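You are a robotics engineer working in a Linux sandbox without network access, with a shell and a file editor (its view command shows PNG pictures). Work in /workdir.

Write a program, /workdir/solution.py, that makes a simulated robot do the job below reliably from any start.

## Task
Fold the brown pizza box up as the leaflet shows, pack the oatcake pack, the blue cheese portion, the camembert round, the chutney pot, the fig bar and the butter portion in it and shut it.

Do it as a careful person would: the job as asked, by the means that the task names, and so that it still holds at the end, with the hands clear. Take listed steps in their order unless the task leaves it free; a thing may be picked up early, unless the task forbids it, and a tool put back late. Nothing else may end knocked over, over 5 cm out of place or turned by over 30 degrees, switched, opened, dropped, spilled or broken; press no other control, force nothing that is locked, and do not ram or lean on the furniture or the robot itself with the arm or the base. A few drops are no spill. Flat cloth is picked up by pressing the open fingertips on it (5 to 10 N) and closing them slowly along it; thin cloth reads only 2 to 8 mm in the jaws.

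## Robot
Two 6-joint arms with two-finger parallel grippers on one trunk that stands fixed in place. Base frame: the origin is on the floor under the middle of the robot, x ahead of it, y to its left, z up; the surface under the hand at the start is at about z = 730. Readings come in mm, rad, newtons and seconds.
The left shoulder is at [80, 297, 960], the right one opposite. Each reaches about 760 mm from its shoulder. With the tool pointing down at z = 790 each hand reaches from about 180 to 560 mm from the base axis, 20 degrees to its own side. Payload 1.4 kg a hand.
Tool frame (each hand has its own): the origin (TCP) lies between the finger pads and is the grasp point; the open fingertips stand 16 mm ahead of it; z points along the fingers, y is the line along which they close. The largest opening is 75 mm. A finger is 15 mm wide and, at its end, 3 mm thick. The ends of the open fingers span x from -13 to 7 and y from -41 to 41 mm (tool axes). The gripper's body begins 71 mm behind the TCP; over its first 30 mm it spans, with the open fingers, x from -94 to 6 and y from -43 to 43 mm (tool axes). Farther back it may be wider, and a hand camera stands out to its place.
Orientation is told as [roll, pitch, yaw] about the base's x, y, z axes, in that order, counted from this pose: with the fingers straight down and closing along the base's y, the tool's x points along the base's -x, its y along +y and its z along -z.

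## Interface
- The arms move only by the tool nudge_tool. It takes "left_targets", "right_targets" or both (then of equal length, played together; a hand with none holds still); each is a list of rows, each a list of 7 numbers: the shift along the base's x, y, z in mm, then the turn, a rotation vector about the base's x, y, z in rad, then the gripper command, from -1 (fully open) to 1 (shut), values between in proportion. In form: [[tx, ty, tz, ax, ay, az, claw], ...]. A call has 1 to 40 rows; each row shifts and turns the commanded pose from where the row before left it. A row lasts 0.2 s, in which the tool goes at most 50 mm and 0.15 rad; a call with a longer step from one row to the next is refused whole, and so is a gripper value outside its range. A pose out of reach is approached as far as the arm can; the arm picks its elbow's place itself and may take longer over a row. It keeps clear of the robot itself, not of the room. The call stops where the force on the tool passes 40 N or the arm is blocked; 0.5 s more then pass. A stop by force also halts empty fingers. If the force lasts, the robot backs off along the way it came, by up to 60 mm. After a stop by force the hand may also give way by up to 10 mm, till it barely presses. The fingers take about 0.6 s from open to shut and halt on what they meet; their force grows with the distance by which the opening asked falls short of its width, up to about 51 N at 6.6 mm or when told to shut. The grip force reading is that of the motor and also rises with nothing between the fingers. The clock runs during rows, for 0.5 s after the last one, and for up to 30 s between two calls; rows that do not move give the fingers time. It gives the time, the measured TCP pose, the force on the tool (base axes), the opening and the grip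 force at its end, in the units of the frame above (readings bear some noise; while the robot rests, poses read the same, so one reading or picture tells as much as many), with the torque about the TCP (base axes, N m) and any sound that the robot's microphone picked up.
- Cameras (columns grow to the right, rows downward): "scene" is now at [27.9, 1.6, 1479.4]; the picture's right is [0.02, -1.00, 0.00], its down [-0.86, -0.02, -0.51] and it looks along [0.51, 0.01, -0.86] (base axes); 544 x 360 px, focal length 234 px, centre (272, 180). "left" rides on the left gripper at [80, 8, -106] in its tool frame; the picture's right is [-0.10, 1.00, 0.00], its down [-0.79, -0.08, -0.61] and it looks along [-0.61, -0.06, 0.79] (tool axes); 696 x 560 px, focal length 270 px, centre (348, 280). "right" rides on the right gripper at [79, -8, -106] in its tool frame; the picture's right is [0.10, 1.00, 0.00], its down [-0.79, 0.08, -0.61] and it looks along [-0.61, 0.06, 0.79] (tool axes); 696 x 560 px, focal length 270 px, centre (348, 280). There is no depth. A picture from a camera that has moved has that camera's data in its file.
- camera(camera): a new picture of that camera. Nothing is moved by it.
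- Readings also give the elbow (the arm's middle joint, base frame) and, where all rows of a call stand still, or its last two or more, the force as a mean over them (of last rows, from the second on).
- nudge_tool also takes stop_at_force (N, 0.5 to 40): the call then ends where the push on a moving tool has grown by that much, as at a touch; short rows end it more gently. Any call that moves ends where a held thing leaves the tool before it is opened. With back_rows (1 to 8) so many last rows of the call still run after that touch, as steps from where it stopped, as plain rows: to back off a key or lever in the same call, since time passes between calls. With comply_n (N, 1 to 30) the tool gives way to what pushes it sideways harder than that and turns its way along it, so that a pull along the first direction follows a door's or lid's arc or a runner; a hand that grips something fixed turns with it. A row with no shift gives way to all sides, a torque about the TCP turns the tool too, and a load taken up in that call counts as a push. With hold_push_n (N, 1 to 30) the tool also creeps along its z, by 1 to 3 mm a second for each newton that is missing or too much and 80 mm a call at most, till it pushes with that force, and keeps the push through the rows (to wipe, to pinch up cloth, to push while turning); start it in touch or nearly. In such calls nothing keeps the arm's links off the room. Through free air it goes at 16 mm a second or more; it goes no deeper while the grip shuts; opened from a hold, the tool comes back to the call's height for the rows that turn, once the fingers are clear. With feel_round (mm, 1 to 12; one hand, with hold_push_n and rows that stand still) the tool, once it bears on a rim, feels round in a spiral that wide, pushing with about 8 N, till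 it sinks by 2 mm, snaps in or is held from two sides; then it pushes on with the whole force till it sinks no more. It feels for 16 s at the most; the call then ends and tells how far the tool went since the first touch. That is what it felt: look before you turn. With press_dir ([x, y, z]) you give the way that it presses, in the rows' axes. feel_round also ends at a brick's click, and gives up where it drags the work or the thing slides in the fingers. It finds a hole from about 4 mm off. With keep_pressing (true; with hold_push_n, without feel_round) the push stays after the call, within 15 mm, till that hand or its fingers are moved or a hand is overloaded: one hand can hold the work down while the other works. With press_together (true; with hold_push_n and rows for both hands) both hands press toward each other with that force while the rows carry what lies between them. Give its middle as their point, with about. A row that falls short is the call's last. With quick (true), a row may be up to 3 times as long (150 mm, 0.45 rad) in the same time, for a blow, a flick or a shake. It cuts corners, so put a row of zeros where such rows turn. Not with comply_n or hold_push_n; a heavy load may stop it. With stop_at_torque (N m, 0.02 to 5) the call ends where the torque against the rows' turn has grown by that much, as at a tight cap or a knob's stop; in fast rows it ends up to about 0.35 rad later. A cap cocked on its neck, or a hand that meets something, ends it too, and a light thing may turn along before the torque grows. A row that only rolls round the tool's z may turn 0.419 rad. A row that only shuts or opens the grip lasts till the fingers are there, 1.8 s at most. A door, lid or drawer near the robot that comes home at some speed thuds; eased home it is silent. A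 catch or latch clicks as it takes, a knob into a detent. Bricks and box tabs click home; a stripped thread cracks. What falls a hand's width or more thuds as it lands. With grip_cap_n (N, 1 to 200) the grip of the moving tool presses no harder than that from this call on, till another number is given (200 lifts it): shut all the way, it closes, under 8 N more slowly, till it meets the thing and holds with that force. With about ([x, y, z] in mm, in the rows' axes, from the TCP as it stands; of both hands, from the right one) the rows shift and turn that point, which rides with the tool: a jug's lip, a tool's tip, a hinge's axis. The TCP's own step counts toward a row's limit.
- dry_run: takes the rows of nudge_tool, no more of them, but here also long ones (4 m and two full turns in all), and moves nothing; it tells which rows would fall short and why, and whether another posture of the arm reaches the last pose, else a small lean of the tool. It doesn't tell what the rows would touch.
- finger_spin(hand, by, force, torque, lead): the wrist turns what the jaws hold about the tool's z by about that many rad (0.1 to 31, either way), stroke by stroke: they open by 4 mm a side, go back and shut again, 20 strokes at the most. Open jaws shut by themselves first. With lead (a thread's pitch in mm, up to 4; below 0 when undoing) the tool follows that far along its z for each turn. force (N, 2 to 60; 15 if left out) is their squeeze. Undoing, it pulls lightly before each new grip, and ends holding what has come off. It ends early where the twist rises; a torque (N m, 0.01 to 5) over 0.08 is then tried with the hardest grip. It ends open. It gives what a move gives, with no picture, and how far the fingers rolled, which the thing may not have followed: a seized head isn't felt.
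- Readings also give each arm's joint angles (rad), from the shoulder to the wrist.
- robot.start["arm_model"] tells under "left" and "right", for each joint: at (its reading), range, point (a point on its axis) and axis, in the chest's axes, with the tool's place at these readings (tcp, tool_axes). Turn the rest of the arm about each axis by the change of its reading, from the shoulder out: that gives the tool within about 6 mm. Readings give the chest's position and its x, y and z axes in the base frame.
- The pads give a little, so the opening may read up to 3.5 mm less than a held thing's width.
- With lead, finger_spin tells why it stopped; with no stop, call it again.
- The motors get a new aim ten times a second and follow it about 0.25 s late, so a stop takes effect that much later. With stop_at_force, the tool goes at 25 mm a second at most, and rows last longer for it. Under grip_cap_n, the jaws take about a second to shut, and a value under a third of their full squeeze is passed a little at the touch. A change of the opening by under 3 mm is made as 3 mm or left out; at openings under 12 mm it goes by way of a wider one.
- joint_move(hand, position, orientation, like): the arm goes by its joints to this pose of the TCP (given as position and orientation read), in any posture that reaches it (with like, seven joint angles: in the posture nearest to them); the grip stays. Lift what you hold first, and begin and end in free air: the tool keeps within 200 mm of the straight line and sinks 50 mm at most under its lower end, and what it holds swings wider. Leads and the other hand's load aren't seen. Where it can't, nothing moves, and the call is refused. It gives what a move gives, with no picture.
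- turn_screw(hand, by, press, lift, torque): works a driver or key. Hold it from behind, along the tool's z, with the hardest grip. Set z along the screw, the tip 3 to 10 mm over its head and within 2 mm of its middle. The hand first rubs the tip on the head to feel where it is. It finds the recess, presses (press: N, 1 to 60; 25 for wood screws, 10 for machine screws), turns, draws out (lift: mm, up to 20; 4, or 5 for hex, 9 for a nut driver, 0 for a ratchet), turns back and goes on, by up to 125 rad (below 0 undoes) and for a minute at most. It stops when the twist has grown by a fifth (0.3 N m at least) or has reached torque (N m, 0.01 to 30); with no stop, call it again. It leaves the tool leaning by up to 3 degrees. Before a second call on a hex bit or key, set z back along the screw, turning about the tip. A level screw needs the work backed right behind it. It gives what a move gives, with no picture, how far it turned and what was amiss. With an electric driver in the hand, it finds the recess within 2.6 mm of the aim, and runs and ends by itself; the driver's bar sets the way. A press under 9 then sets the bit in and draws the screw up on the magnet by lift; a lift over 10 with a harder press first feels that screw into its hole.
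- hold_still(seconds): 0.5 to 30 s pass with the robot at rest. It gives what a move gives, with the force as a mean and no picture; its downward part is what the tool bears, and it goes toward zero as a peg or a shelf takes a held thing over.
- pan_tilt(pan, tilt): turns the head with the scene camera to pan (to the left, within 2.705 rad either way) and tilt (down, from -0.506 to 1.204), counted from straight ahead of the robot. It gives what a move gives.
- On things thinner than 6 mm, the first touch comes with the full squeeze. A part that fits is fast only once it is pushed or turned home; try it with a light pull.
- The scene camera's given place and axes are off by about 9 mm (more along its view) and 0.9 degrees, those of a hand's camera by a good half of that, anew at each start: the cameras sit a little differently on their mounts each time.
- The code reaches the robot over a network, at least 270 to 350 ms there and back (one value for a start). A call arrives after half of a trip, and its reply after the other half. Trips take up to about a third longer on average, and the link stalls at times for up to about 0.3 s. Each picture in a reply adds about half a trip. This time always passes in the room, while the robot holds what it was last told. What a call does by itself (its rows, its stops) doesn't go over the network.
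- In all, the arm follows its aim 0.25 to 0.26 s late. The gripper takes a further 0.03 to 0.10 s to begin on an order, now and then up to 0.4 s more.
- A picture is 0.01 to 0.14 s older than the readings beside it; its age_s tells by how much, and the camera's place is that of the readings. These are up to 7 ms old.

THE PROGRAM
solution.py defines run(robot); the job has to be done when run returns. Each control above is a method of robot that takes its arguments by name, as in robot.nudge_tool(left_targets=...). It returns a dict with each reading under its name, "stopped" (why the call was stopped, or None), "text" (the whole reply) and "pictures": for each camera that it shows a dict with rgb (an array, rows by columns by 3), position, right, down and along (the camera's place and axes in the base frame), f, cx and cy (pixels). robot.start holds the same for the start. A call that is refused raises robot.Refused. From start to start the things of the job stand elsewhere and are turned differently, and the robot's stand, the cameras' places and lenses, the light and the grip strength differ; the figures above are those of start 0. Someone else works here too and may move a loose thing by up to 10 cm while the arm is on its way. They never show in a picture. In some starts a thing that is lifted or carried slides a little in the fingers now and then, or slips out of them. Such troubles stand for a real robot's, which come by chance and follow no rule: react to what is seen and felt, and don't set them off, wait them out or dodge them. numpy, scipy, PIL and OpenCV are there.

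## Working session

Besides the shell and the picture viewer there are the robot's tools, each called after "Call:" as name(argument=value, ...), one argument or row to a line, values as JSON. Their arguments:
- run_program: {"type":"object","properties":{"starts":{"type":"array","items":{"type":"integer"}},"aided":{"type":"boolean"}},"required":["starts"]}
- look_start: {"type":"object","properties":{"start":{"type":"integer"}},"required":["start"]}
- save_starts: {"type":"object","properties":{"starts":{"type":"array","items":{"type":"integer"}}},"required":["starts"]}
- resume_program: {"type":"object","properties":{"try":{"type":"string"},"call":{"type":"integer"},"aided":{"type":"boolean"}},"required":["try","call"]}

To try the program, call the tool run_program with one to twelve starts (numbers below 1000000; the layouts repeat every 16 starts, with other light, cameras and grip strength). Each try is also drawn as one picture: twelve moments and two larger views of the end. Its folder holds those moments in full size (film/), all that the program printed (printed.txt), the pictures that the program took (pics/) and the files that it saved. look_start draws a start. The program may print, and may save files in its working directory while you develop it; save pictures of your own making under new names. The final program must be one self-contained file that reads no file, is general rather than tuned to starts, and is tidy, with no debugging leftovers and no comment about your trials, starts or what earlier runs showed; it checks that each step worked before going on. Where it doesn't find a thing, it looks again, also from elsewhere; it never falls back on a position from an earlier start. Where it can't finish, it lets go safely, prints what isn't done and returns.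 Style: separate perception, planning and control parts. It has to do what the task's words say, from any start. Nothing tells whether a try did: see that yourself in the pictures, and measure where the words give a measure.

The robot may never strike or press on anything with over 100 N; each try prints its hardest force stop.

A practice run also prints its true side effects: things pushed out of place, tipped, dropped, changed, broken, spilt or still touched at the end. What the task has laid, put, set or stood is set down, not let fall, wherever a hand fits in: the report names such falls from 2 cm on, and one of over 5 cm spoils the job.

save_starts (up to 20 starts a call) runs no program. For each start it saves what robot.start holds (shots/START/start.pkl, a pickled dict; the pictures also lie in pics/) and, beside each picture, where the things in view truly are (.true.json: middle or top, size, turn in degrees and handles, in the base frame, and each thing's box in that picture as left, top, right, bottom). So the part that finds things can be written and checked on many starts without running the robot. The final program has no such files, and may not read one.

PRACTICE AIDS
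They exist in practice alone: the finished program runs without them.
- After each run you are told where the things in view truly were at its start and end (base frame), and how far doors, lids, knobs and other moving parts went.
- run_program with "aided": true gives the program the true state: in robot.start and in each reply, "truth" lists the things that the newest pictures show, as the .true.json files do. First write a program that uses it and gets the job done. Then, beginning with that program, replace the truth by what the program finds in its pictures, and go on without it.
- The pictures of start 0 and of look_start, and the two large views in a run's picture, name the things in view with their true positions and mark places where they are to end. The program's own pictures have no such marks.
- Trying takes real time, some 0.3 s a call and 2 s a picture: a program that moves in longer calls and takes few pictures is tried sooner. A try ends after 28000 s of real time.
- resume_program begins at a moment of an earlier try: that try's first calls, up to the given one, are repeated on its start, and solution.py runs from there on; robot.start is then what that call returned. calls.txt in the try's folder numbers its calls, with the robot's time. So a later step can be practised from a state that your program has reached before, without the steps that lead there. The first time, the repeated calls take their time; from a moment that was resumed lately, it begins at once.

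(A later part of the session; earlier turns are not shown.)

```bash
cd /workdir; wc -l src/*.py; cat mb.sh mk.sh fk.sh; cat x1.py; cat dev.py
```

```text
   219 src/a_geom.py
   395 src/b_see.py
   112 src/c_food.py
   292 src/d_ctl.py
   856 src/e_plan.py
   200 src/f_pack.py
  2074 total
#!/bin/bash
# mb.sh : dev build that runs batch() of x1.py
cd /workdir; (cat src/*.py dev.py x1.py; echo "def run(robot): batch(robot)") > solution.py
#!/bin/bash
# mk.sh 'args of dev_run' [extra files]  |  mk.sh final
cd /workdir
if [ "$1" == final ]; then cat src/*.py > solution.py; else (cat src/*.py dev.py $2; printf "def run(robot): dev_run(robot,$1)\n") > solution.py; fi
#!/bin/bash
cd /workdir; echo "$@" | tr ' ' '\n' | xargs -P2 -I{} sh -c 'OMP_NUM_THREADS=1 python3 fake2.py {} >/tmp/fk{}.out 2>&1'
for i in "$@"; do echo "== $i $(tail -c 200 /tmp/fk$i.out | tr '\n' ' ') $(tail -1 /tmp/fake/start$i/log.txt | cut -c1-24)"; awk '/^#/{s=$0} /^ >/{o=$0} /!!|INTERR/{k=s o $1 $2; sub(/ n=.*cpu=[0-9]*/,"",k); if(!(k in seen)){seen[k]=1; t=s; sub(/ n=.*/,"",t); print t,o,$0}}' /tmp/fake/start$i/log.txt | cut -c1-190 | head -${N:-8}; done
def batch(robot):
    dev_run(robot,limit=1450,tries={'roll':3,'shut':2,'raise':4})


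# ------------------------------------------------------------------ development harness (not part of the program)
import os, pickle, time, functools, traceback
TN={'right side':'near side','left side':'far side','right front ear':'near front ear','left front ear':'far front ear','right back ear':'near back ear','left back ear':'far back ear','front wall':'front','wall top':'rim','inner wall':'inner','back wall':'back','lid':'lid','lid flap':'flap','right lid wing':'near wing','left lid wing':'far wing'}
SH={n:''.join(w[0] for w in n.split()).upper() if ' ' in n else n for n in NAMES}
ints=lambda v:' '.join(f'{x:.0f}' for x in v)
class Dev:
    def __init__(s,robot):
        s.robot=robot; s.start=robot.start; s.Refused=robot.Refused; s.n=0; s.t=0; s.A={n:0. for n in NAMES}; s.shown=dict(s.A); s.box=None; s.live=set(); s.tilt=0; s.T={}; s.f=open('log.txt','w'); s.shots=[]; s.points={}; s.bench=None; s.note(robot.start); s.fits=[]
    def log(s,*a): print(*a,file=s.f,flush=True)
    def note(s,r):
        s.t=r.get('time_s',s.t)
        if r.get('truth'): s.live={TN.get(t['name'].replace('brown pizza box ','')) for t in r['truth']}
        for t in r.get('truth') or []:
            n=t['name'].replace('brown pizza box ',''); s.T[t['name']]=t
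            if n in TN: s.A[TN[n]]=t['now']
            if t['name']=='brown pizza box': s.box=np.r_[t['centre'][:2],t['yaw']%360-180]; s.tilt=t['tilt']
    def truth(s):
        if s.box is None: return ''
        ch=[n for n in NAMES if abs(s.A[n]-s.shown[n])>1.9]; s.shown.update({n:s.A[n] for n in ch})
        return '| '+' '.join(f'{SH[n]}={s.A[n]:.0f}' for n in ch)+f' [{ints(s.box)}{" t%d"%s.tilt if s.tilt else ""}]'
    def __getattr__(s,k):
        def call(**kw):
            s.n+=1
            try: r=getattr(s.robot,k)(**kw)
            except s.Refused as e: s.log('  REFUSED',k,e); raise
            s.note(r); s.last=(k,kw)
            if r.get('stopped'): s.log('  STOP',s.n,r['stopped'][:130])
            for key,v in r.items():
                if key not in('stopped','text','time_s','chest position','chest axes','head pan, tilt','truth','pictures','arm_model','taken') and not key.startswith(('left_','right_')) and 'joints allow' not in key and not key.startswith('stop'): s.log('  EXTRA',s.n,key,str(v)[:110])
            return r
        return call
def felt(h):
    p,R,P,A=h.arm.chain(h.q); J=cross(A,h.tip(h.aim.finger)[0]-P)/1000; w=1/(FRICTION*STIFFNESS)
    return np.linalg.lstsq(J*w[:,None],STIFFNESS*(h.aim.plain+h.aim.lead*.5-h.read_joints)*w,rcond=None)[0]
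def wrap(cls,name,before=None,after=None):
    f=getattr(cls,name)
    @functools.wraps(f)
    def g(self,*a,**k):
        if before: before(self,*a,**k)
        try: r=f(self,*a,**k)
        except Interrupted as e:
            if not hasattr(e,'said'): e.said=1; D.log('  INTERRUPTED',name,str(e)[:60],[f'{t.name}:{t.lineno}' for t in traceback.extract_tb(e.__traceback__) if t.name!='g'][-4:])
            raise
        if after: after(self,r,*a,**k)
        return r
    setattr(cls,name,g)
def on_take(b,r,reply):
    k,kw=D.last; F=D.bench.frame; out=[]
    for h in b.hands:
        if h.name+'_targets' in kw or k=='hold_still' and h.aim.squeeze:
            (t,R),(g,Rg)=h.tip(h.aim.finger),h.aimed_tip(h.aim.finger)
            out.append(f"{h.name[0].upper()}({ints(F.local(t))}) e({ints((t-g)@F.R)}) r({ints(deg(turn_between(Rg,R))@F.R)}) f({ints(felt(h)@F.R)}) w{h.width:.0f} g{h.grip:.0f}")
    D.log(f'  {D.n} {D.t:.0f}s',*out,D.truth())
def on_shoot(b,shot,hand,*a):
    B=D.bench.belief; d={k:v for k,v in shot.__dict__.items() if k in('name','joints','mount','mount_axes','width','other_spheres')}
    d.update(n=D.n,pic={k:v for k,v in shot.picture.items() if k!='rgb'},mean=B.mean.copy(),cov=B.cov.astype('f4'),doubts=dict(D.bench.doubts),box=D.box,A=dict(D.A),read=hand.read_joints,foods={f.name:D.T.get(f.name) for f in D.bench.foods}); D.shots.append(d)
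def on_accept(B,ok,score,mean,cov,found):
    e='' if D.box is None else f'err({ints(mean[B.PLACE]-D.box)}) '+' '.join(f'{SH[n]}{a-D.A[n]:+.0f}' for n,a in zip(NAMES,mean[B.ANGLES]) if abs(a-D.A[n])>3.5 and n in D.live and n not in riders(D.bench.doubts))
    D.shots[-1].update(after=mean.copy(),ok=ok,score=score,found=found)
    D.log(f'  {D.n} look{len(D.shots)-1} {D.shots[-1]["name"][0]} {"ok" if ok else "REJECT"} {found:.2f}/{score:.0f} ({ints(mean[B.PLACE])})',e,D.truth())
def on_seek(f,r,shot,camera,spots):
    t=D.T.get(f.name); e='' if t is None or r[0] is None else ints(np.r_[r[0][:2]-t['centre'][:2],0 if f.round else (r[0][2]-t['yaw'])%180-90])
    D.log(f'    {f.name[:7]} {r[1]:.2f} at({"" if r[0] is None else ints(r[0])}) err({e})')
def snapshot():
    b=D.bench; keep=lambda o,skip:{k:v for k,v in o.__dict__.items() if k not in skip}
    return pickle.dumps(dict(belief=(b.belief.mean,b.belief.cov),checks=b.belief.mount_checks,hands=[keep(h,('arm','nominal')) for h in b.body.hands],foods=[(f.place,f.floor) for f in b.foods],site=b.site and b.site.__dict__,bench=keep(b,('body','left','right','belief','foods','site','persist')),
        folder=keep(D.folder,('bench','body','belief','left','right')),packed=[f.name for f in D.packer.packed],dev=(D.A,D.box,D.T)))
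def restore(S):
    b=D.bench; S=pickle.loads(S); b.belief.mean,b.belief.cov=S['belief']; b.belief.mount_checks=S.get('checks',b.belief.mount_checks); b.__dict__.update(S['bench']); D.folder.__dict__.update(S['folder']); D.A,D.box,D.T=S['dev']
    for h,d in zip(b.body.hands,S['hands']): h.__dict__.update(d)
    b.calibrate()
    for f,(p,z) in zip(b.foods,S['foods']): f.place,f.floor=p,z
    D.packer.packed=[f for f in b.foods if f.name in S['packed']]
    if S['site']: b.site=Site(*S['site']['args']); b.site.args=S['site']['args']
def dev_run(robot,only=None,limit=1100,once=None,resume=None,patch=None,go_on=(),tries={}):
    global D
    D=Dev(robot); bench=D.bench=Bench(D); folder=D.folder=Folder(bench); packer=D.packer=Packer(bench); steps=job(bench,folder,packer)
    wrap(Body,'take',after=on_take); wrap(Body,'shoot',after=on_shoot); wrap(Belief,'accept',after=on_accept); wrap(Food,'seek',after=on_seek)
    wrap(Site,'__init__',after=lambda s,r,*a:(setattr(s,'args',a),D.log(' site',ints(a))))
    fmt=lambda a:getattr(a,'name',None) or (f'{a.food.name[:7]} {a.hand.name} L{a.lengthwise:d} p{a.pitch}' if isinstance(a,Grasp) else f'({ints(a)})' if isinstance(a,(np.ndarray,tuple)) else f'{a:.0f}' if isinstance(a,float) else str(a) if isinstance(a,(str,int)) else '')
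    for cls,names in((Folder,'lift roll_up bend_over pin turn_ear sweep seat_tabs hold_front tuck_flap'),(Bench,'drag carry grip_side search free_hands'),(Packer,'take stow take_stock'),(Body,'withdraw regain')):
        for n in names.split(): wrap(cls,n,before=lambda s,*a,n=n,**k:D.log(' >',n,*map(fmt,a if n not in('sweep','tuck_flap') else ())))
    wrap(Folder,'measure',after=lambda s,r,n:D.log(f' = {n} {r:.0f} (true {D.A[n]:.0f}) over {s.overfolds[n]:d}'))
    if patch: patch(D)
    def staged(name,step):
        def g(self=None):
            if not any(h.rows for h in bench.body.hands): D.points[D.n]=(name,snapshot())
            if D.t>limit: raise TimeoutError
            D.log(f'# {name} n={D.n} t={D.t:.0f} cpu={time.process_time():.0f}')
            try: return step()
            except Interrupted as e:
                if not hasattr(e,'said'): D.log('  INTERRUPTED',str(e)[:60],[f'{t.name}:{t.lineno}' for t in traceback.extract_tb(e.__traceback__) if t.name!='g'][-4:])
                raise
        g.title=name; return g
    if resume:
        D.n=resume[1]; D.points={k:v for k,v in pickle.load(open(f'/workdir/runs/{resume[0]}/points.pkl','rb')).items() if k<=D.n}; name,S=D.points[D.n]; restore(S)
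        steps=steps[[s[0] for s in steps].index(name):]
    if once: steps=[(n,f,1 if any(w in n for w in once) else k) for n,f,k in steps]
    steps=[(n,f,([v for w,v in tries.items() if w in n]+[k])[0]) for n,f,k in steps]
    if go_on:
        per=bench.persist
        def persist(step,k):
            ok=per(step,k)
            if not ok: D.log('  FAILED',getattr(step,'title',''))
            if not ok and any(w in getattr(step,'title','') for w in go_on): return per(bench.stand_clear,2)
            return ok
        bench.persist=persist
    if only: steps=[s for s in steps if any(w in s[0] for w in only)]
    try: work(bench,[(n,staged(n,f),k) for n,f,k in steps])
    except Exception: D.log(traceback.format_exc()); print(traceback.format_exc()[-400:])
    finally:
        D.log(f'# END n={D.n} t={D.t:.0f}',' '.join(f'{SH[n]}={a:.0f}' for n,a in D.A.items())); pickle.dump(D.shots,open('shots.pkl','wb')); pickle.dump(D.points,open('points.pkl','wb'))
def this_start():
    import re; m=re.search(r'start(\d+)',os.getcwd()); return int(m.group(1)) if m else 0
```

```bash
cd /workdir; cat src/a_geom.py src/d_ctl.py
```

```text
"""Fold the pizza box, pack the six foods in it and shut it.

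Parts: geometry (arms and box), perception (pictures to estimates), control (estimates to rows for
the arms) and planning (the leaflet's steps, each one checked before the next).
Units are mm, N and degrees, except for joint angles and rotation vectors (rad).
"""
import copy
import re
from contextlib import suppress
from types import SimpleNamespace

import cv2
import numpy as np
from scipy.ndimage import gaussian_filter1d, uniform_filter1d
from scipy.optimize import linear_sum_assignment
from scipy.spatial.transform import Rotation

# ====================================================================================== geometry

TABLE = 730.0
EX, EY, UP = np.eye(3)
DOWN_POSE = np.diag([-1.0, 1.0, -1.0])
JOINTS = [0, 1, 3, 4, 5, 6]
rad, deg, norm = np.radians, np.degrees, np.linalg.norm


def sin(angle):
    return np.sin(rad(angle))


def cos(angle):
    return np.cos(rad(angle))


def unit(v):
    return np.asarray(v, float) / max(norm(v), 1e-9)


def cross(a, b):
    return np.stack([a[..., 1] * b[..., 2] - a[..., 2] * b[..., 1],
                     a[..., 2] * b[..., 0] - a[..., 0] * b[..., 2],
                     a[..., 0] * b[..., 1] - a[..., 1] * b[..., 0]], -1)


def spin(vector):
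    """Rotation matrix of a rotation vector."""
    return cv2.Rodrigues(np.asarray(vector, float))[0]


def turn(axis, angle):
    return spin(unit(axis) * rad(angle))


def turn_between(start, end):
    return cv2.Rodrigues(end @ start.T)[0][:, 0]


def tool_axes(along, closing):
    """Tool orientation with the fingers pointing `along` and closing along `closing`."""
    z = unit(along)
    y = unit(closing - z * (closing @ z))
    return np.c_[cross(y, z), y, z]


def upright(yaw):
    """Fingers straight down; the hand's camera looks toward the heading `yaw`."""
    return turn(UP, yaw) @ DOWN_POSE


def tip_offset(finger, width):
    """A fingertip in the tool frame: finger is -1 or 1, or 0 for the middle between both."""
    return np.array([0, finger * width / 2, 16.0])


class Arm:
    """Kinematics of one arm, from the model that the robot gives."""

    def __init__(self, start, name):
        model, chest = start['arm_model'][name], np.array(start['chest position'])
        self.home = np.array(model['at'])[JOINTS]
        self.low, self.high = np.array(model['range'])[JOINTS].T
        self.points = np.array(model['point'])[JOINTS] + chest
        self.axes = np.array([unit(a) for a in np.array(model['axis'])[JOINTS]])
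        self.tcp = np.array(model['tcp']) + chest
        self.tool = Rotation.from_matrix(np.array(model['tool_axes']).T).as_matrix()
        self.middle = np.array([400, 280 * np.sign(self.points[0, 1]), 860.0])

    def moved(self, tilt, shift):
        """The same arm, tilted about the middle of its work space and shifted."""
        arm, R = copy.copy(self), spin(tilt)
        arm.points, arm.tcp = ((p - self.middle) @ R.T + self.middle + shift for p in (self.points, self.tcp))
        arm.axes, arm.tool = self.axes @ R.T, R @ self.tool
        return arm

    def chain(self, q):
        """TCP position and orientation, and a point and the axis of each joint."""
        R, shift, points, axes = np.eye(3), np.zeros(3), np.empty((6, 3)), np.empty((6, 3))
        for i, (point, axis) in enumerate(zip(self.points, self.axes)):
            points[i], axes[i] = R @ point + shift, R @ axis
            R = R @ spin(axis * (q[i] - self.home[i]))
            shift = points[i] - R @ point
        return R @ self.tcp + shift, R @ self.tool, points, axes

    def pose(self, q):
        return self.chain(q)[:2]

    def follow(self, p, R, q, margin=0.0):
        """Joint angles near q for the pose, and how far they fall short of it."""
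        scale = np.array([1, 1, 1, 150, 150, 150.0])
        before = np.inf
        for _ in range(30):
            at, facing, points, axes = self.chain(q)
            error = np.r_[p - at, turn_between(facing, R)] * scale
            if norm(error) < 0.02 or abs(norm(error) / before - 1) < 0.005:
                break
            before = norm(error)
            J = np.vstack([cross(axes, at - points).T, axes.T]) * scale[:, None]
            step = np.linalg.solve(J.T @ J + 25 * np.eye(6), J.T @ error)
            q = np.clip(q + step * min(1, 0.4 / abs(step).max()), self.low + margin, self.high - margin)
        return q, norm(error)

    def solve(self, p, R, margin=0.0):
        """Joint angles for the pose, or None."""
        bearing = np.arctan2(*(p + R @ [-44, 0, -130] - self.points[0])[1::-1])
        heading = np.arctan2(-R[1, 0] - R[0, 1], R[1, 1] - R[0, 0])
        roll = (bearing - heading + np.pi) % (2 * np.pi) - np.pi
        side = np.sign(self.axes[0, 2])
        q, short = self.follow(p, R, np.array([side * bearing, 0.8, 1.4, 0.8, 1.57, side * np.clip(roll, -2, 2)]), margin)
        return q if short < 0.1 else None

    def gravity(self, q):
        """Joint torques from the arm's own weight, N m."""
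        p, R, points, axes = self.chain(q)
        centres = np.array([(points[1] + points[2]) / 2, (points[2] + points[3]) / 2,
                            (points[3] + points[4]) / 2, points[5], p + R @ [-30, 0, -80]])
        weights = 9.81e-3 * np.array([1.4, 1.0, 0.45, 0.4, 0.75]) * (np.arange(2, 7) > np.arange(6)[:, None])
        levers = cross(centres - points[:, None], -UP) * axes[:, None]
        return (levers.sum(2) * weights).sum(1)

    def spheres(self, q, width):
        """The arm and gripper as spheres: rows of x, y, z, radius."""
        p, R, points, axes = self.chain(q)
        along = np.linspace(0, 1, 7)[:, None]
        wrist = points[5] + axes[5] * ((points[4] - points[5]) @ axes[5])
        motor = unit(points[4] - wrist)
        links = np.r_[points[1] + (points[2] - points[1]) * along, points[2] + (points[3] - points[2]) * along,
                      [wrist, wrist + 45 * motor, (wrist + points[3]) / 2 + 40 * motor]]
        hand = [(-44, 0, -125, 34), (-44, 0, -90, 34), (92, 0, -118, 24), (45, 0, -130, 14), (0, 0, -135, 14)]
        for s in (-1, 1):
            hand += [(-70, 35 * s, -87, 25), (-15, 35 * s, -87, 25)]
            hand += [(x, s * (width / 2 + y), z, r) for x, y, z, r in
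                     ((0, 0, 8, 9), (-8, 2, -12, 16), (-20, 5, -40, 26), (-60, 12, -60, 20), (-15, 12, -60, 20))]
        hand = np.array(hand)
        return np.r_[np.c_[links, [45] * 14 + [38] * 3], np.c_[p + hand[:, :3] @ R.T, hand[:, 3]]]


# The blank, flat, in the box frame: origin under the middle of the base, Y toward the front wall,
# X away from the robot. A panel's outline begins and ends on its crease.
CARD = 3.0


def mirrored(half):
    return half + [(-x, y) for x, y in half[::-1]]


def blank_panels():
    panels = {
        'base': (None, mirrored([(94, -99.2), (94, 99)])),
        'front': ('base', mirrored([(95.3, 99), (95.3, 148)])),
        'rim': ('front', mirrored([(91.5, 148), (91.5, 154.8)])),
        'inner': ('rim', mirrored([(91.3, 154.8), (88.5, 201.5), (69, 201.5), (69, 204.3), (35, 204.3), (35, 201.5)])),
        'back': ('base', mirrored([(94.5, -99.2), (94.5, -148.2)])),
        'lid': ('back', mirrored([(89.6, -148.2), (89.6, -336.5)])),
        'flap': ('lid', mirrored([(85, -336.5), (72.5, -378)]))}
    halves = {
        'side': ('base', [(94, -95.9), (143.2, -95.9), (143.2, 95.4), (94, 95.4)]),
        'front ear': ('side', [(97.5, 95.4), (97.5, 155.3), (131.5, 155.3), (141.5, 134.5), (141.5, 95.4)]),
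        'back ear': ('side', [(97.5, -95.9), (97.5, -153.5), (131, -153.5), (141.5, -133), (141.5, -95.9)]),
        'wing': ('lid', [(89.6, -154.5), (99, -157), (110.5, -167), (122, -182), (131, -199), (131, -315), (89.6, -330)])}
    for where, sign in (('near ', -1), ('far ', 1)):
        for name, (parent, outline) in halves.items():
            panels[where + name] = (where + parent if parent == 'side' else parent, [(sign * x, y) for x, y in outline])
    return panels


class Panel:
    def __init__(self, name, parent, outline):
        self.name, self.parent = name, parent
        self.outline = np.c_[outline, np.full(len(outline), CARD / 2)]
        self.hinge = (self.outline[0] + self.outline[-1]) / 2
        self.out = cross(unit(self.outline[0] - self.outline[-1]), UP)
        self.out *= np.sign(self.out @ (self.outline.mean(0) - self.hinge))
        self.axis = cross(self.out, UP)
        self.length = ((self.outline - self.hinge) @ self.out).max()


PANELS = {name: Panel(name, *data) for name, data in blank_panels().items()}
NAMES = list(PANELS)


def rides_on(name, other):
    return name is not None and (name == other or rides_on(PANELS[name].parent, other))


def riders(panels):
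    return [name for name in NAMES if any(rides_on(name, other) for other in panels)]


RIDES = np.array([[rides_on(a, b) for b in NAMES] for a in NAMES])


def panel_poses(place, angles):
    """Rotation and shift of each panel, for the box's place (x, y, yaw) and its crease angles."""
    turns, shifts = [turn(UP, place[2])], [np.array([place[0], place[1], TABLE])]
    for panel, angle in zip(list(PANELS.values())[1:], angles[1:]):
        parent = NAMES.index(panel.parent)
        turns.append(turns[parent] @ turn(panel.axis, angle))
        shifts.append(shifts[parent] + (turns[parent] - turns[-1]) @ panel.hinge)
    return np.array(turns), np.array(shifts)


# ======================================================================================= control

FRICTION = np.array([0.0048, 0.017, 0.012, 0.013, 0.012, 0.010])    # dead band of each joint, rad
STIFFNESS = np.array([80, 80, 80, 10, 10, 10.0])                     # N m / rad
FLEX = rad([0.2, 0.03, 0.11, 0.4, 0.32, 0.3])                        # bend that the readings miss, rad / N m
HOVER, SHUT, NONE = 72.0, 75.0, np.zeros(3)


class Interrupted(Exception):
    """A move was stopped, refused or is out of reach."""


def clearance(spheres, others):
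    return (norm(spheres[:, None, :3] - others[:, :3], axis=2) - spheres[:, None, 3] - others[:, 3]).min(initial=np.inf)


class Hand:
    """Turns aims for a fingertip (pose, width, push) into rows that allow for the arm's errors, sag and friction."""

    def __init__(self, name, start):
        self.name = name
        self.arm = self.nominal = Arm(start, name)
        self.offsets, self.gains = np.zeros((2, 6))
        self.aim = SimpleNamespace(width=75.0, squeeze=0.0, finger=0, load=0.0)
        self.restart(start)
        self.adrift = False

    def true_joints(self, joints):
        return joints + self.offsets + self.gains * (joints - self.arm.home)

    def nominal_joints(self, q):
        return (q - self.offsets + self.gains * self.arm.home) / (1 + self.gains)

    def calibrate(self, arm, offsets, gains):
        joints = self.nominal_joints(self.aim.q)
        self.arm, self.offsets, self.gains = arm, offsets, gains
        self.aim.q = self.true_joints(joints)
        self.sent = copy.copy(self.aim)

    def read(self, reply):
        self.read_pose = (np.array(reply[self.name + '_position']),
                          Rotation.from_euler('xyz', reply[self.name + '_orientation']).as_matrix() @ DOWN_POSE)
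        self.read_joints = self.nominal.follow(*self.read_pose, np.array(reply[self.name + '_joint angles'])[JOINTS], -0.1)[0]
        self.bent_joints = self.read_joints + FLEX * (self.arm.gravity(self.read_joints) - self.aim.torque)
        self.width, self.grip = reply[self.name + '_gripper_width'], reply[self.name + '_gripper_force']

    def restart(self, reply):
        """Aim at where the arm is, as the robot does after a stop."""
        aim = self.aim
        aim.torque, aim.lead, aim.force, aim.moment = np.zeros(6), np.zeros(6), NONE, NONE
        self.read(reply)
        aim.q, aim.plain, aim.pose = self.q, self.read_joints, self.read_pose
        self.rows, self.sent, self.adrift = [], copy.copy(aim), True

    def rejoin(self, done):
        """After a harmless stop, lead from where the arm is back to the rows that were still to come."""
        rows, (p, R) = np.reshape(self.rows[done:], (-1, 7)), self.aim.pose
        for row in rows[::-1]:
            p, R = p - row[:3], spin(-row[3:6]) @ R
        step = np.r_[p - self.read_pose[0], turn_between(self.read_pose[1], R)] / 5
        self.rows = [[*map(float, step), float(rows[0, 6]) if len(rows) else self.claw()]] * 5 + rows.tolist()
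        self.adrift = True

    def cancel(self):
        self.rows, self.aim = [], copy.copy(self.sent)

    @property
    def q(self):
        return self.true_joints(self.bent_joints)

    def tip(self, finger=0):
        """Where the fingertip is, and the tool's orientation."""
        p, R = self.arm.pose(self.q)
        return p + R @ tip_offset(finger, self.width), R

    def aimed_tip(self, finger=0):
        p, R = self.arm.pose(self.aim.q)
        return p + R @ tip_offset(finger, self.aim.width), R

    def spheres(self):
        return self.arm.spheres(self.aim.q, self.aim.width)

    def holds(self, least, most):
        return least <= self.width <= most

    def joints_for(self, point, R, finger=0, width=0.0):
        """Joint angles that put the fingertip there, clear of their limits and of the trunk, or None."""
        q = self.arm.solve(point - R @ tip_offset(finger, width), R)
        if q is None:
            return None
        joints, (x, _, z, radius) = self.nominal_joints(q), self.arm.spheres(q, width)[12:].T
        free = np.minimum(joints - self.arm.low, self.arm.high - joints).min() > 0.03
        trunk = np.hypot(np.maximum(x - 135, 0), np.maximum(abs(z - 845) - 45, 0)) - radius
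        return q if free and trunk.min() > 15 else None

    def reaches(self, point, R, finger=0, width=0.0):
        return self.joints_for(point, R, finger, width) is not None

    def bearing(self, point):
        return deg(np.arctan2(*(point - self.arm.points[0])[1::-1]))

    def leaned(self, point, R):
        """The orientation nearest to R, leaning to or from the shoulder, in which the point is reached."""
        axis = cross(point - self.arm.points[0], UP)
        for lean in sorted(range(-45, 70, 3), key=abs):
            if self.reaches(point, turn(axis, lean) @ R):
                return turn(axis, lean) @ R
        raise Interrupted('out of reach')

    def claw(self):
        return float(np.clip(1 - 2 * (self.aim.width - self.aim.squeeze) / 75, -1, 1))

    def add_row(self, q, lead=1.0):
        aim = self.aim
        p, R, points, axes = self.arm.chain(q)
        aim.torque = cross(axes, p + R @ tip_offset(aim.load, aim.width) - points) @ aim.force / 1000 + axes @ aim.moment
        plain = self.nominal_joints(q) - FLEX * self.arm.gravity(q) + aim.torque * (FLEX + 1 / STIFFNESS)
        aim.lead = np.clip(aim.lead + 4 * (plain - aim.plain), -FRICTION * lead, FRICTION * lead)
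        pose = self.nominal.pose(np.clip(plain + aim.lead, self.arm.low + 0.01, self.arm.high - 0.01))
        step = np.r_[pose[0] - aim.pose[0], turn_between(aim.pose[1], pose[1])]
        count = int(max(norm(step[:3]) / 49, norm(step[3:]) / 0.148)) + 1
        self.rows += [[*map(float, step / count), self.claw()]] * count
        aim.q, aim.plain, aim.pose = q, plain, pose

    def rest(self, count):
        self.rows += [[0.0] * 6 + [self.claw()]] * count

    def go(self, point=None, R=None, width=None, squeeze=0.0, finger=None, force=NONE, moment=NONE, load=None,
           speed=120.0, swing=0.55):
        """Move the fingertip straight to a point, where it pushes with `force` and twists with `moment`.

        What is left out stays, but for the push. `load` shares the push between the fingers (-1 to 1)."""
        aim, old = self.aim, copy.copy(self.aim)
        aim.finger = aim.finger if finger is None else finger
        start, facing = self.aimed_tip(aim.finger)
        point, rotation = start if point is None else point, NONE if R is None else turn_between(facing, R)
        width, aim.squeeze = (aim.width, aim.squeeze) if width is None else (width, squeeze)
        ends = {'width': width, 'force': force, 'moment': moment, 'load': aim.finger if load is None else load}
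        count = int(max(max(norm(point - start), abs(width - old.width)) / speed / 0.2, norm(rotation) / swing / 0.2,
                        norm(force - old.force) / 4)) + 1
        for share in np.arange(1, count + 1) / count:
            for key, end in ends.items():
                setattr(aim, key, getattr(old, key) + (end - getattr(old, key)) * share)
            R = spin(rotation * share) @ facing
            q, short = self.arm.follow(start + (point - start) * share - R @ tip_offset(aim.finger, aim.width), R, aim.q)
            if short > 15:
                raise Interrupted('out of reach')
            self.add_row(q)

    def route(self, target, height):
        """Joint angles on the way to `target`: up to the height if need be, across, and down."""
        (start, _), end = self.aimed_tip(), self.arm.pose(target)
        end = end[0] + end[1] @ tip_offset(0, 0)
        corners = [start, np.r_[start[:2], max(start[2], TABLE + height)], np.r_[end[:2], max(end[2], TABLE + height)], end]
        postures, path = [self.aim.q, self.aim.q, target, target], []
        for a, b, qa, qb in zip(corners, corners[1:], postures, postures[1:]):
            swing = max(norm(turn_between(self.arm.pose(qa)[1], self.arm.pose(qb)[1])), 0.8 * abs(qb - qa).max())
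            count = int(np.ceil(max(norm(b - a) / 45, swing / 0.14) - 0.05))
            for share in np.arange(1, count + 1) / max(count, 1):
                q = qa + (qb - qa) * share
                R = self.arm.pose(q)[1]
                path.append(self.arm.follow(a + (b - a) * share - R @ tip_offset(0, 0), R, q, 0.04)[0])
        return path + [target]

    def travel(self, point, R, width, finger, obstacles):
        """Go through free air, as low as the obstacles (spheres) allow."""
        target = self.joints_for(point, R, finger, 0 if width is None else width)
        if target is None:
            raise Interrupted('out of reach')
        aim, ends, gaps = self.aim, [self.aim.q, target], {}
        wanted = min([12] + [clearance(self.arm.spheres(q, aim.width), obstacles) - 2 for q in ends])
        for height in (HOVER, 130, 200, 270, 330):
            gaps[height] = min(wanted, *(clearance(self.arm.spheres(q, aim.width), obstacles) for q in self.route(target, height)))
            if gaps[height] == wanted:
                break
        dip = min(0.3 * norm((point - self.aimed_tip()[0])[:2]), 32)    # the joints lag unevenly on a long way
        aim.force, aim.moment, aim.finger = NONE, NONE, finger
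        for q in self.route(target, max(gaps, key=gaps.get) + dip):
            if width is not None and self.aimed_tip()[0][2] > TABLE + HOVER - 15:
                aim.width, aim.squeeze = width, 0.0
            self.add_row(q)
        if width is not None:
            aim.width, aim.squeeze = width, 0.0
        self.rest(2)


class Body:
    """Both hands, and the calls to the robot."""

    def __init__(self, robot):
        self.robot = robot
        self.hands = self.left, self.right = Hand('left', robot.start), Hand('right', robot.start)
        self.reply, self.heard = robot.start, ''

    def other(self, hand):
        return self.left if hand is self.right else self.right

    def take(self, reply):
        self.reply = reply
        self.heard += str(reply.get('heard', ''))
        for hand in self.hands:
            hand.read(reply)

    def fell_short(self, hand):
        """How far the last call fell short of the hand's rows, in mm."""
        notes = ' '.join(str(note) for key, note in self.reply.items() if key.startswith(hand.name + ' hand out of reach'))
        hand.adrift |= bool(notes)
        return max([max(float(mm), 150 * float(angle)) for mm, angle in re.findall(r'([\d.]+) mm and ([\d.]+) rad', notes)], default=0)

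    def play(self, cap=None, slack=9, rejoins=3):
        """Send the rows that the hands have gathered; `cap` limits their grip from here on."""
        moving = [hand for hand in self.hands if hand.rows]
        count = max([len(hand.rows) for hand in moving], default=0)
        for hand in moving:
            hand.rest(count - len(hand.rows))
        for first in range(0, count, 40):
            call = {hand.name + '_targets': hand.rows[first:first + 40] for hand in moving}
            try:
                self.take(self.robot.nudge_tool(**call, **({} if cap is None else {'grip_cap_n': cap})))
            except self.robot.Refused as refusal:
                raise Interrupted(str(refusal))
            slip = re.search(r'row (\d+) \((left|right) hand\): the held thing left', self.reply['stopped'] or '')
            if slip and rejoins and not getattr(self, slip[2]).aim.squeeze:    # card has slid through open jaws
                for hand in self.hands:
                    hand.rejoin(first + int(slip[1]) - 1)
                return self.play(cap, slack, rejoins - 1)
            lost = self.hands if self.reply['stopped'] else [hand for hand in moving if self.fell_short(hand) > slack]
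            if lost:
                for hand in {*lost, *moving}:
                    hand.restart(self.reply)
                raise Interrupted(self.reply['stopped'] or 'fell short')
        for hand in moving:
            hand.rows, hand.sent = [], copy.copy(hand.aim)

    def wait(self, seconds):
        self.play()
        self.take(self.robot.hold_still(seconds=seconds))

    def settle(self, hand, cap=None):
        """Play the rows, then take out what the joints' friction has left of the way."""
        self.play(cap)
        for _ in range(2):
            if norm((hand.tip()[0] - hand.aimed_tip()[0])[:2]) < 2.5:
                break
            hand.aim.lead = hand.aim.lead + hand.aim.q - hand.q
            hand.add_row(hand.aim.q, lead=1.8)
            hand.rest(1)
            self.play()

    def regain(self, hand):
        """In free air: make the robot's commanded pose known again after a stop."""
        position, R = hand.aim.pose
        angles = Rotation.from_matrix(R @ DOWN_POSE).as_euler('xyz')
        try:
            self.take(self.robot.joint_move(hand=hand.name, position=position.tolist(), orientation=angles.tolist(),
                                            like=list(self.reply[hand.name + '_joint angles'])))
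            hand.adrift = False
        except self.robot.Refused:
            hand.adrift = True

    def withdraw(self, hand):
        """Let go, draw the fingers out along themselves and rise."""
        for step in range(4):
            point, R = hand.tip()
            if step and point[2] > TABLE + HOVER - 12:
                break
            try:
                if step == 0:
                    hand.go(point, R, hand.width, finger=0)
                    hand.go(width=min(hand.width + 25, 75))
                    hand.rest(2)
                    point = point - 30 * R[:, 2]
                    hand.go(point, hand.leaned(point, R), speed=70)
                hand.go(width=75)
                hand.rest(1)
                point = point + UP * max(TABLE + HOVER + 5 - point[2], 10)
                hand.go(point, hand.leaned(point, R))
                hand.rest(1)
                self.play(cap=200)
            except Interrupted:
                hand.cancel()
        if hand.adrift:
            self.regain(hand)

    def shoot(self, hand, picture=None):
        self.play()
        other = self.other(hand)
        picture = picture or self.robot.camera(camera=hand.name)['pictures'][hand.name]
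        return Shot(picture, hand.name, hand.nominal, hand.read_joints, hand.bent_joints, hand.width,
                    other.arm.spheres(other.q, other.width))
```

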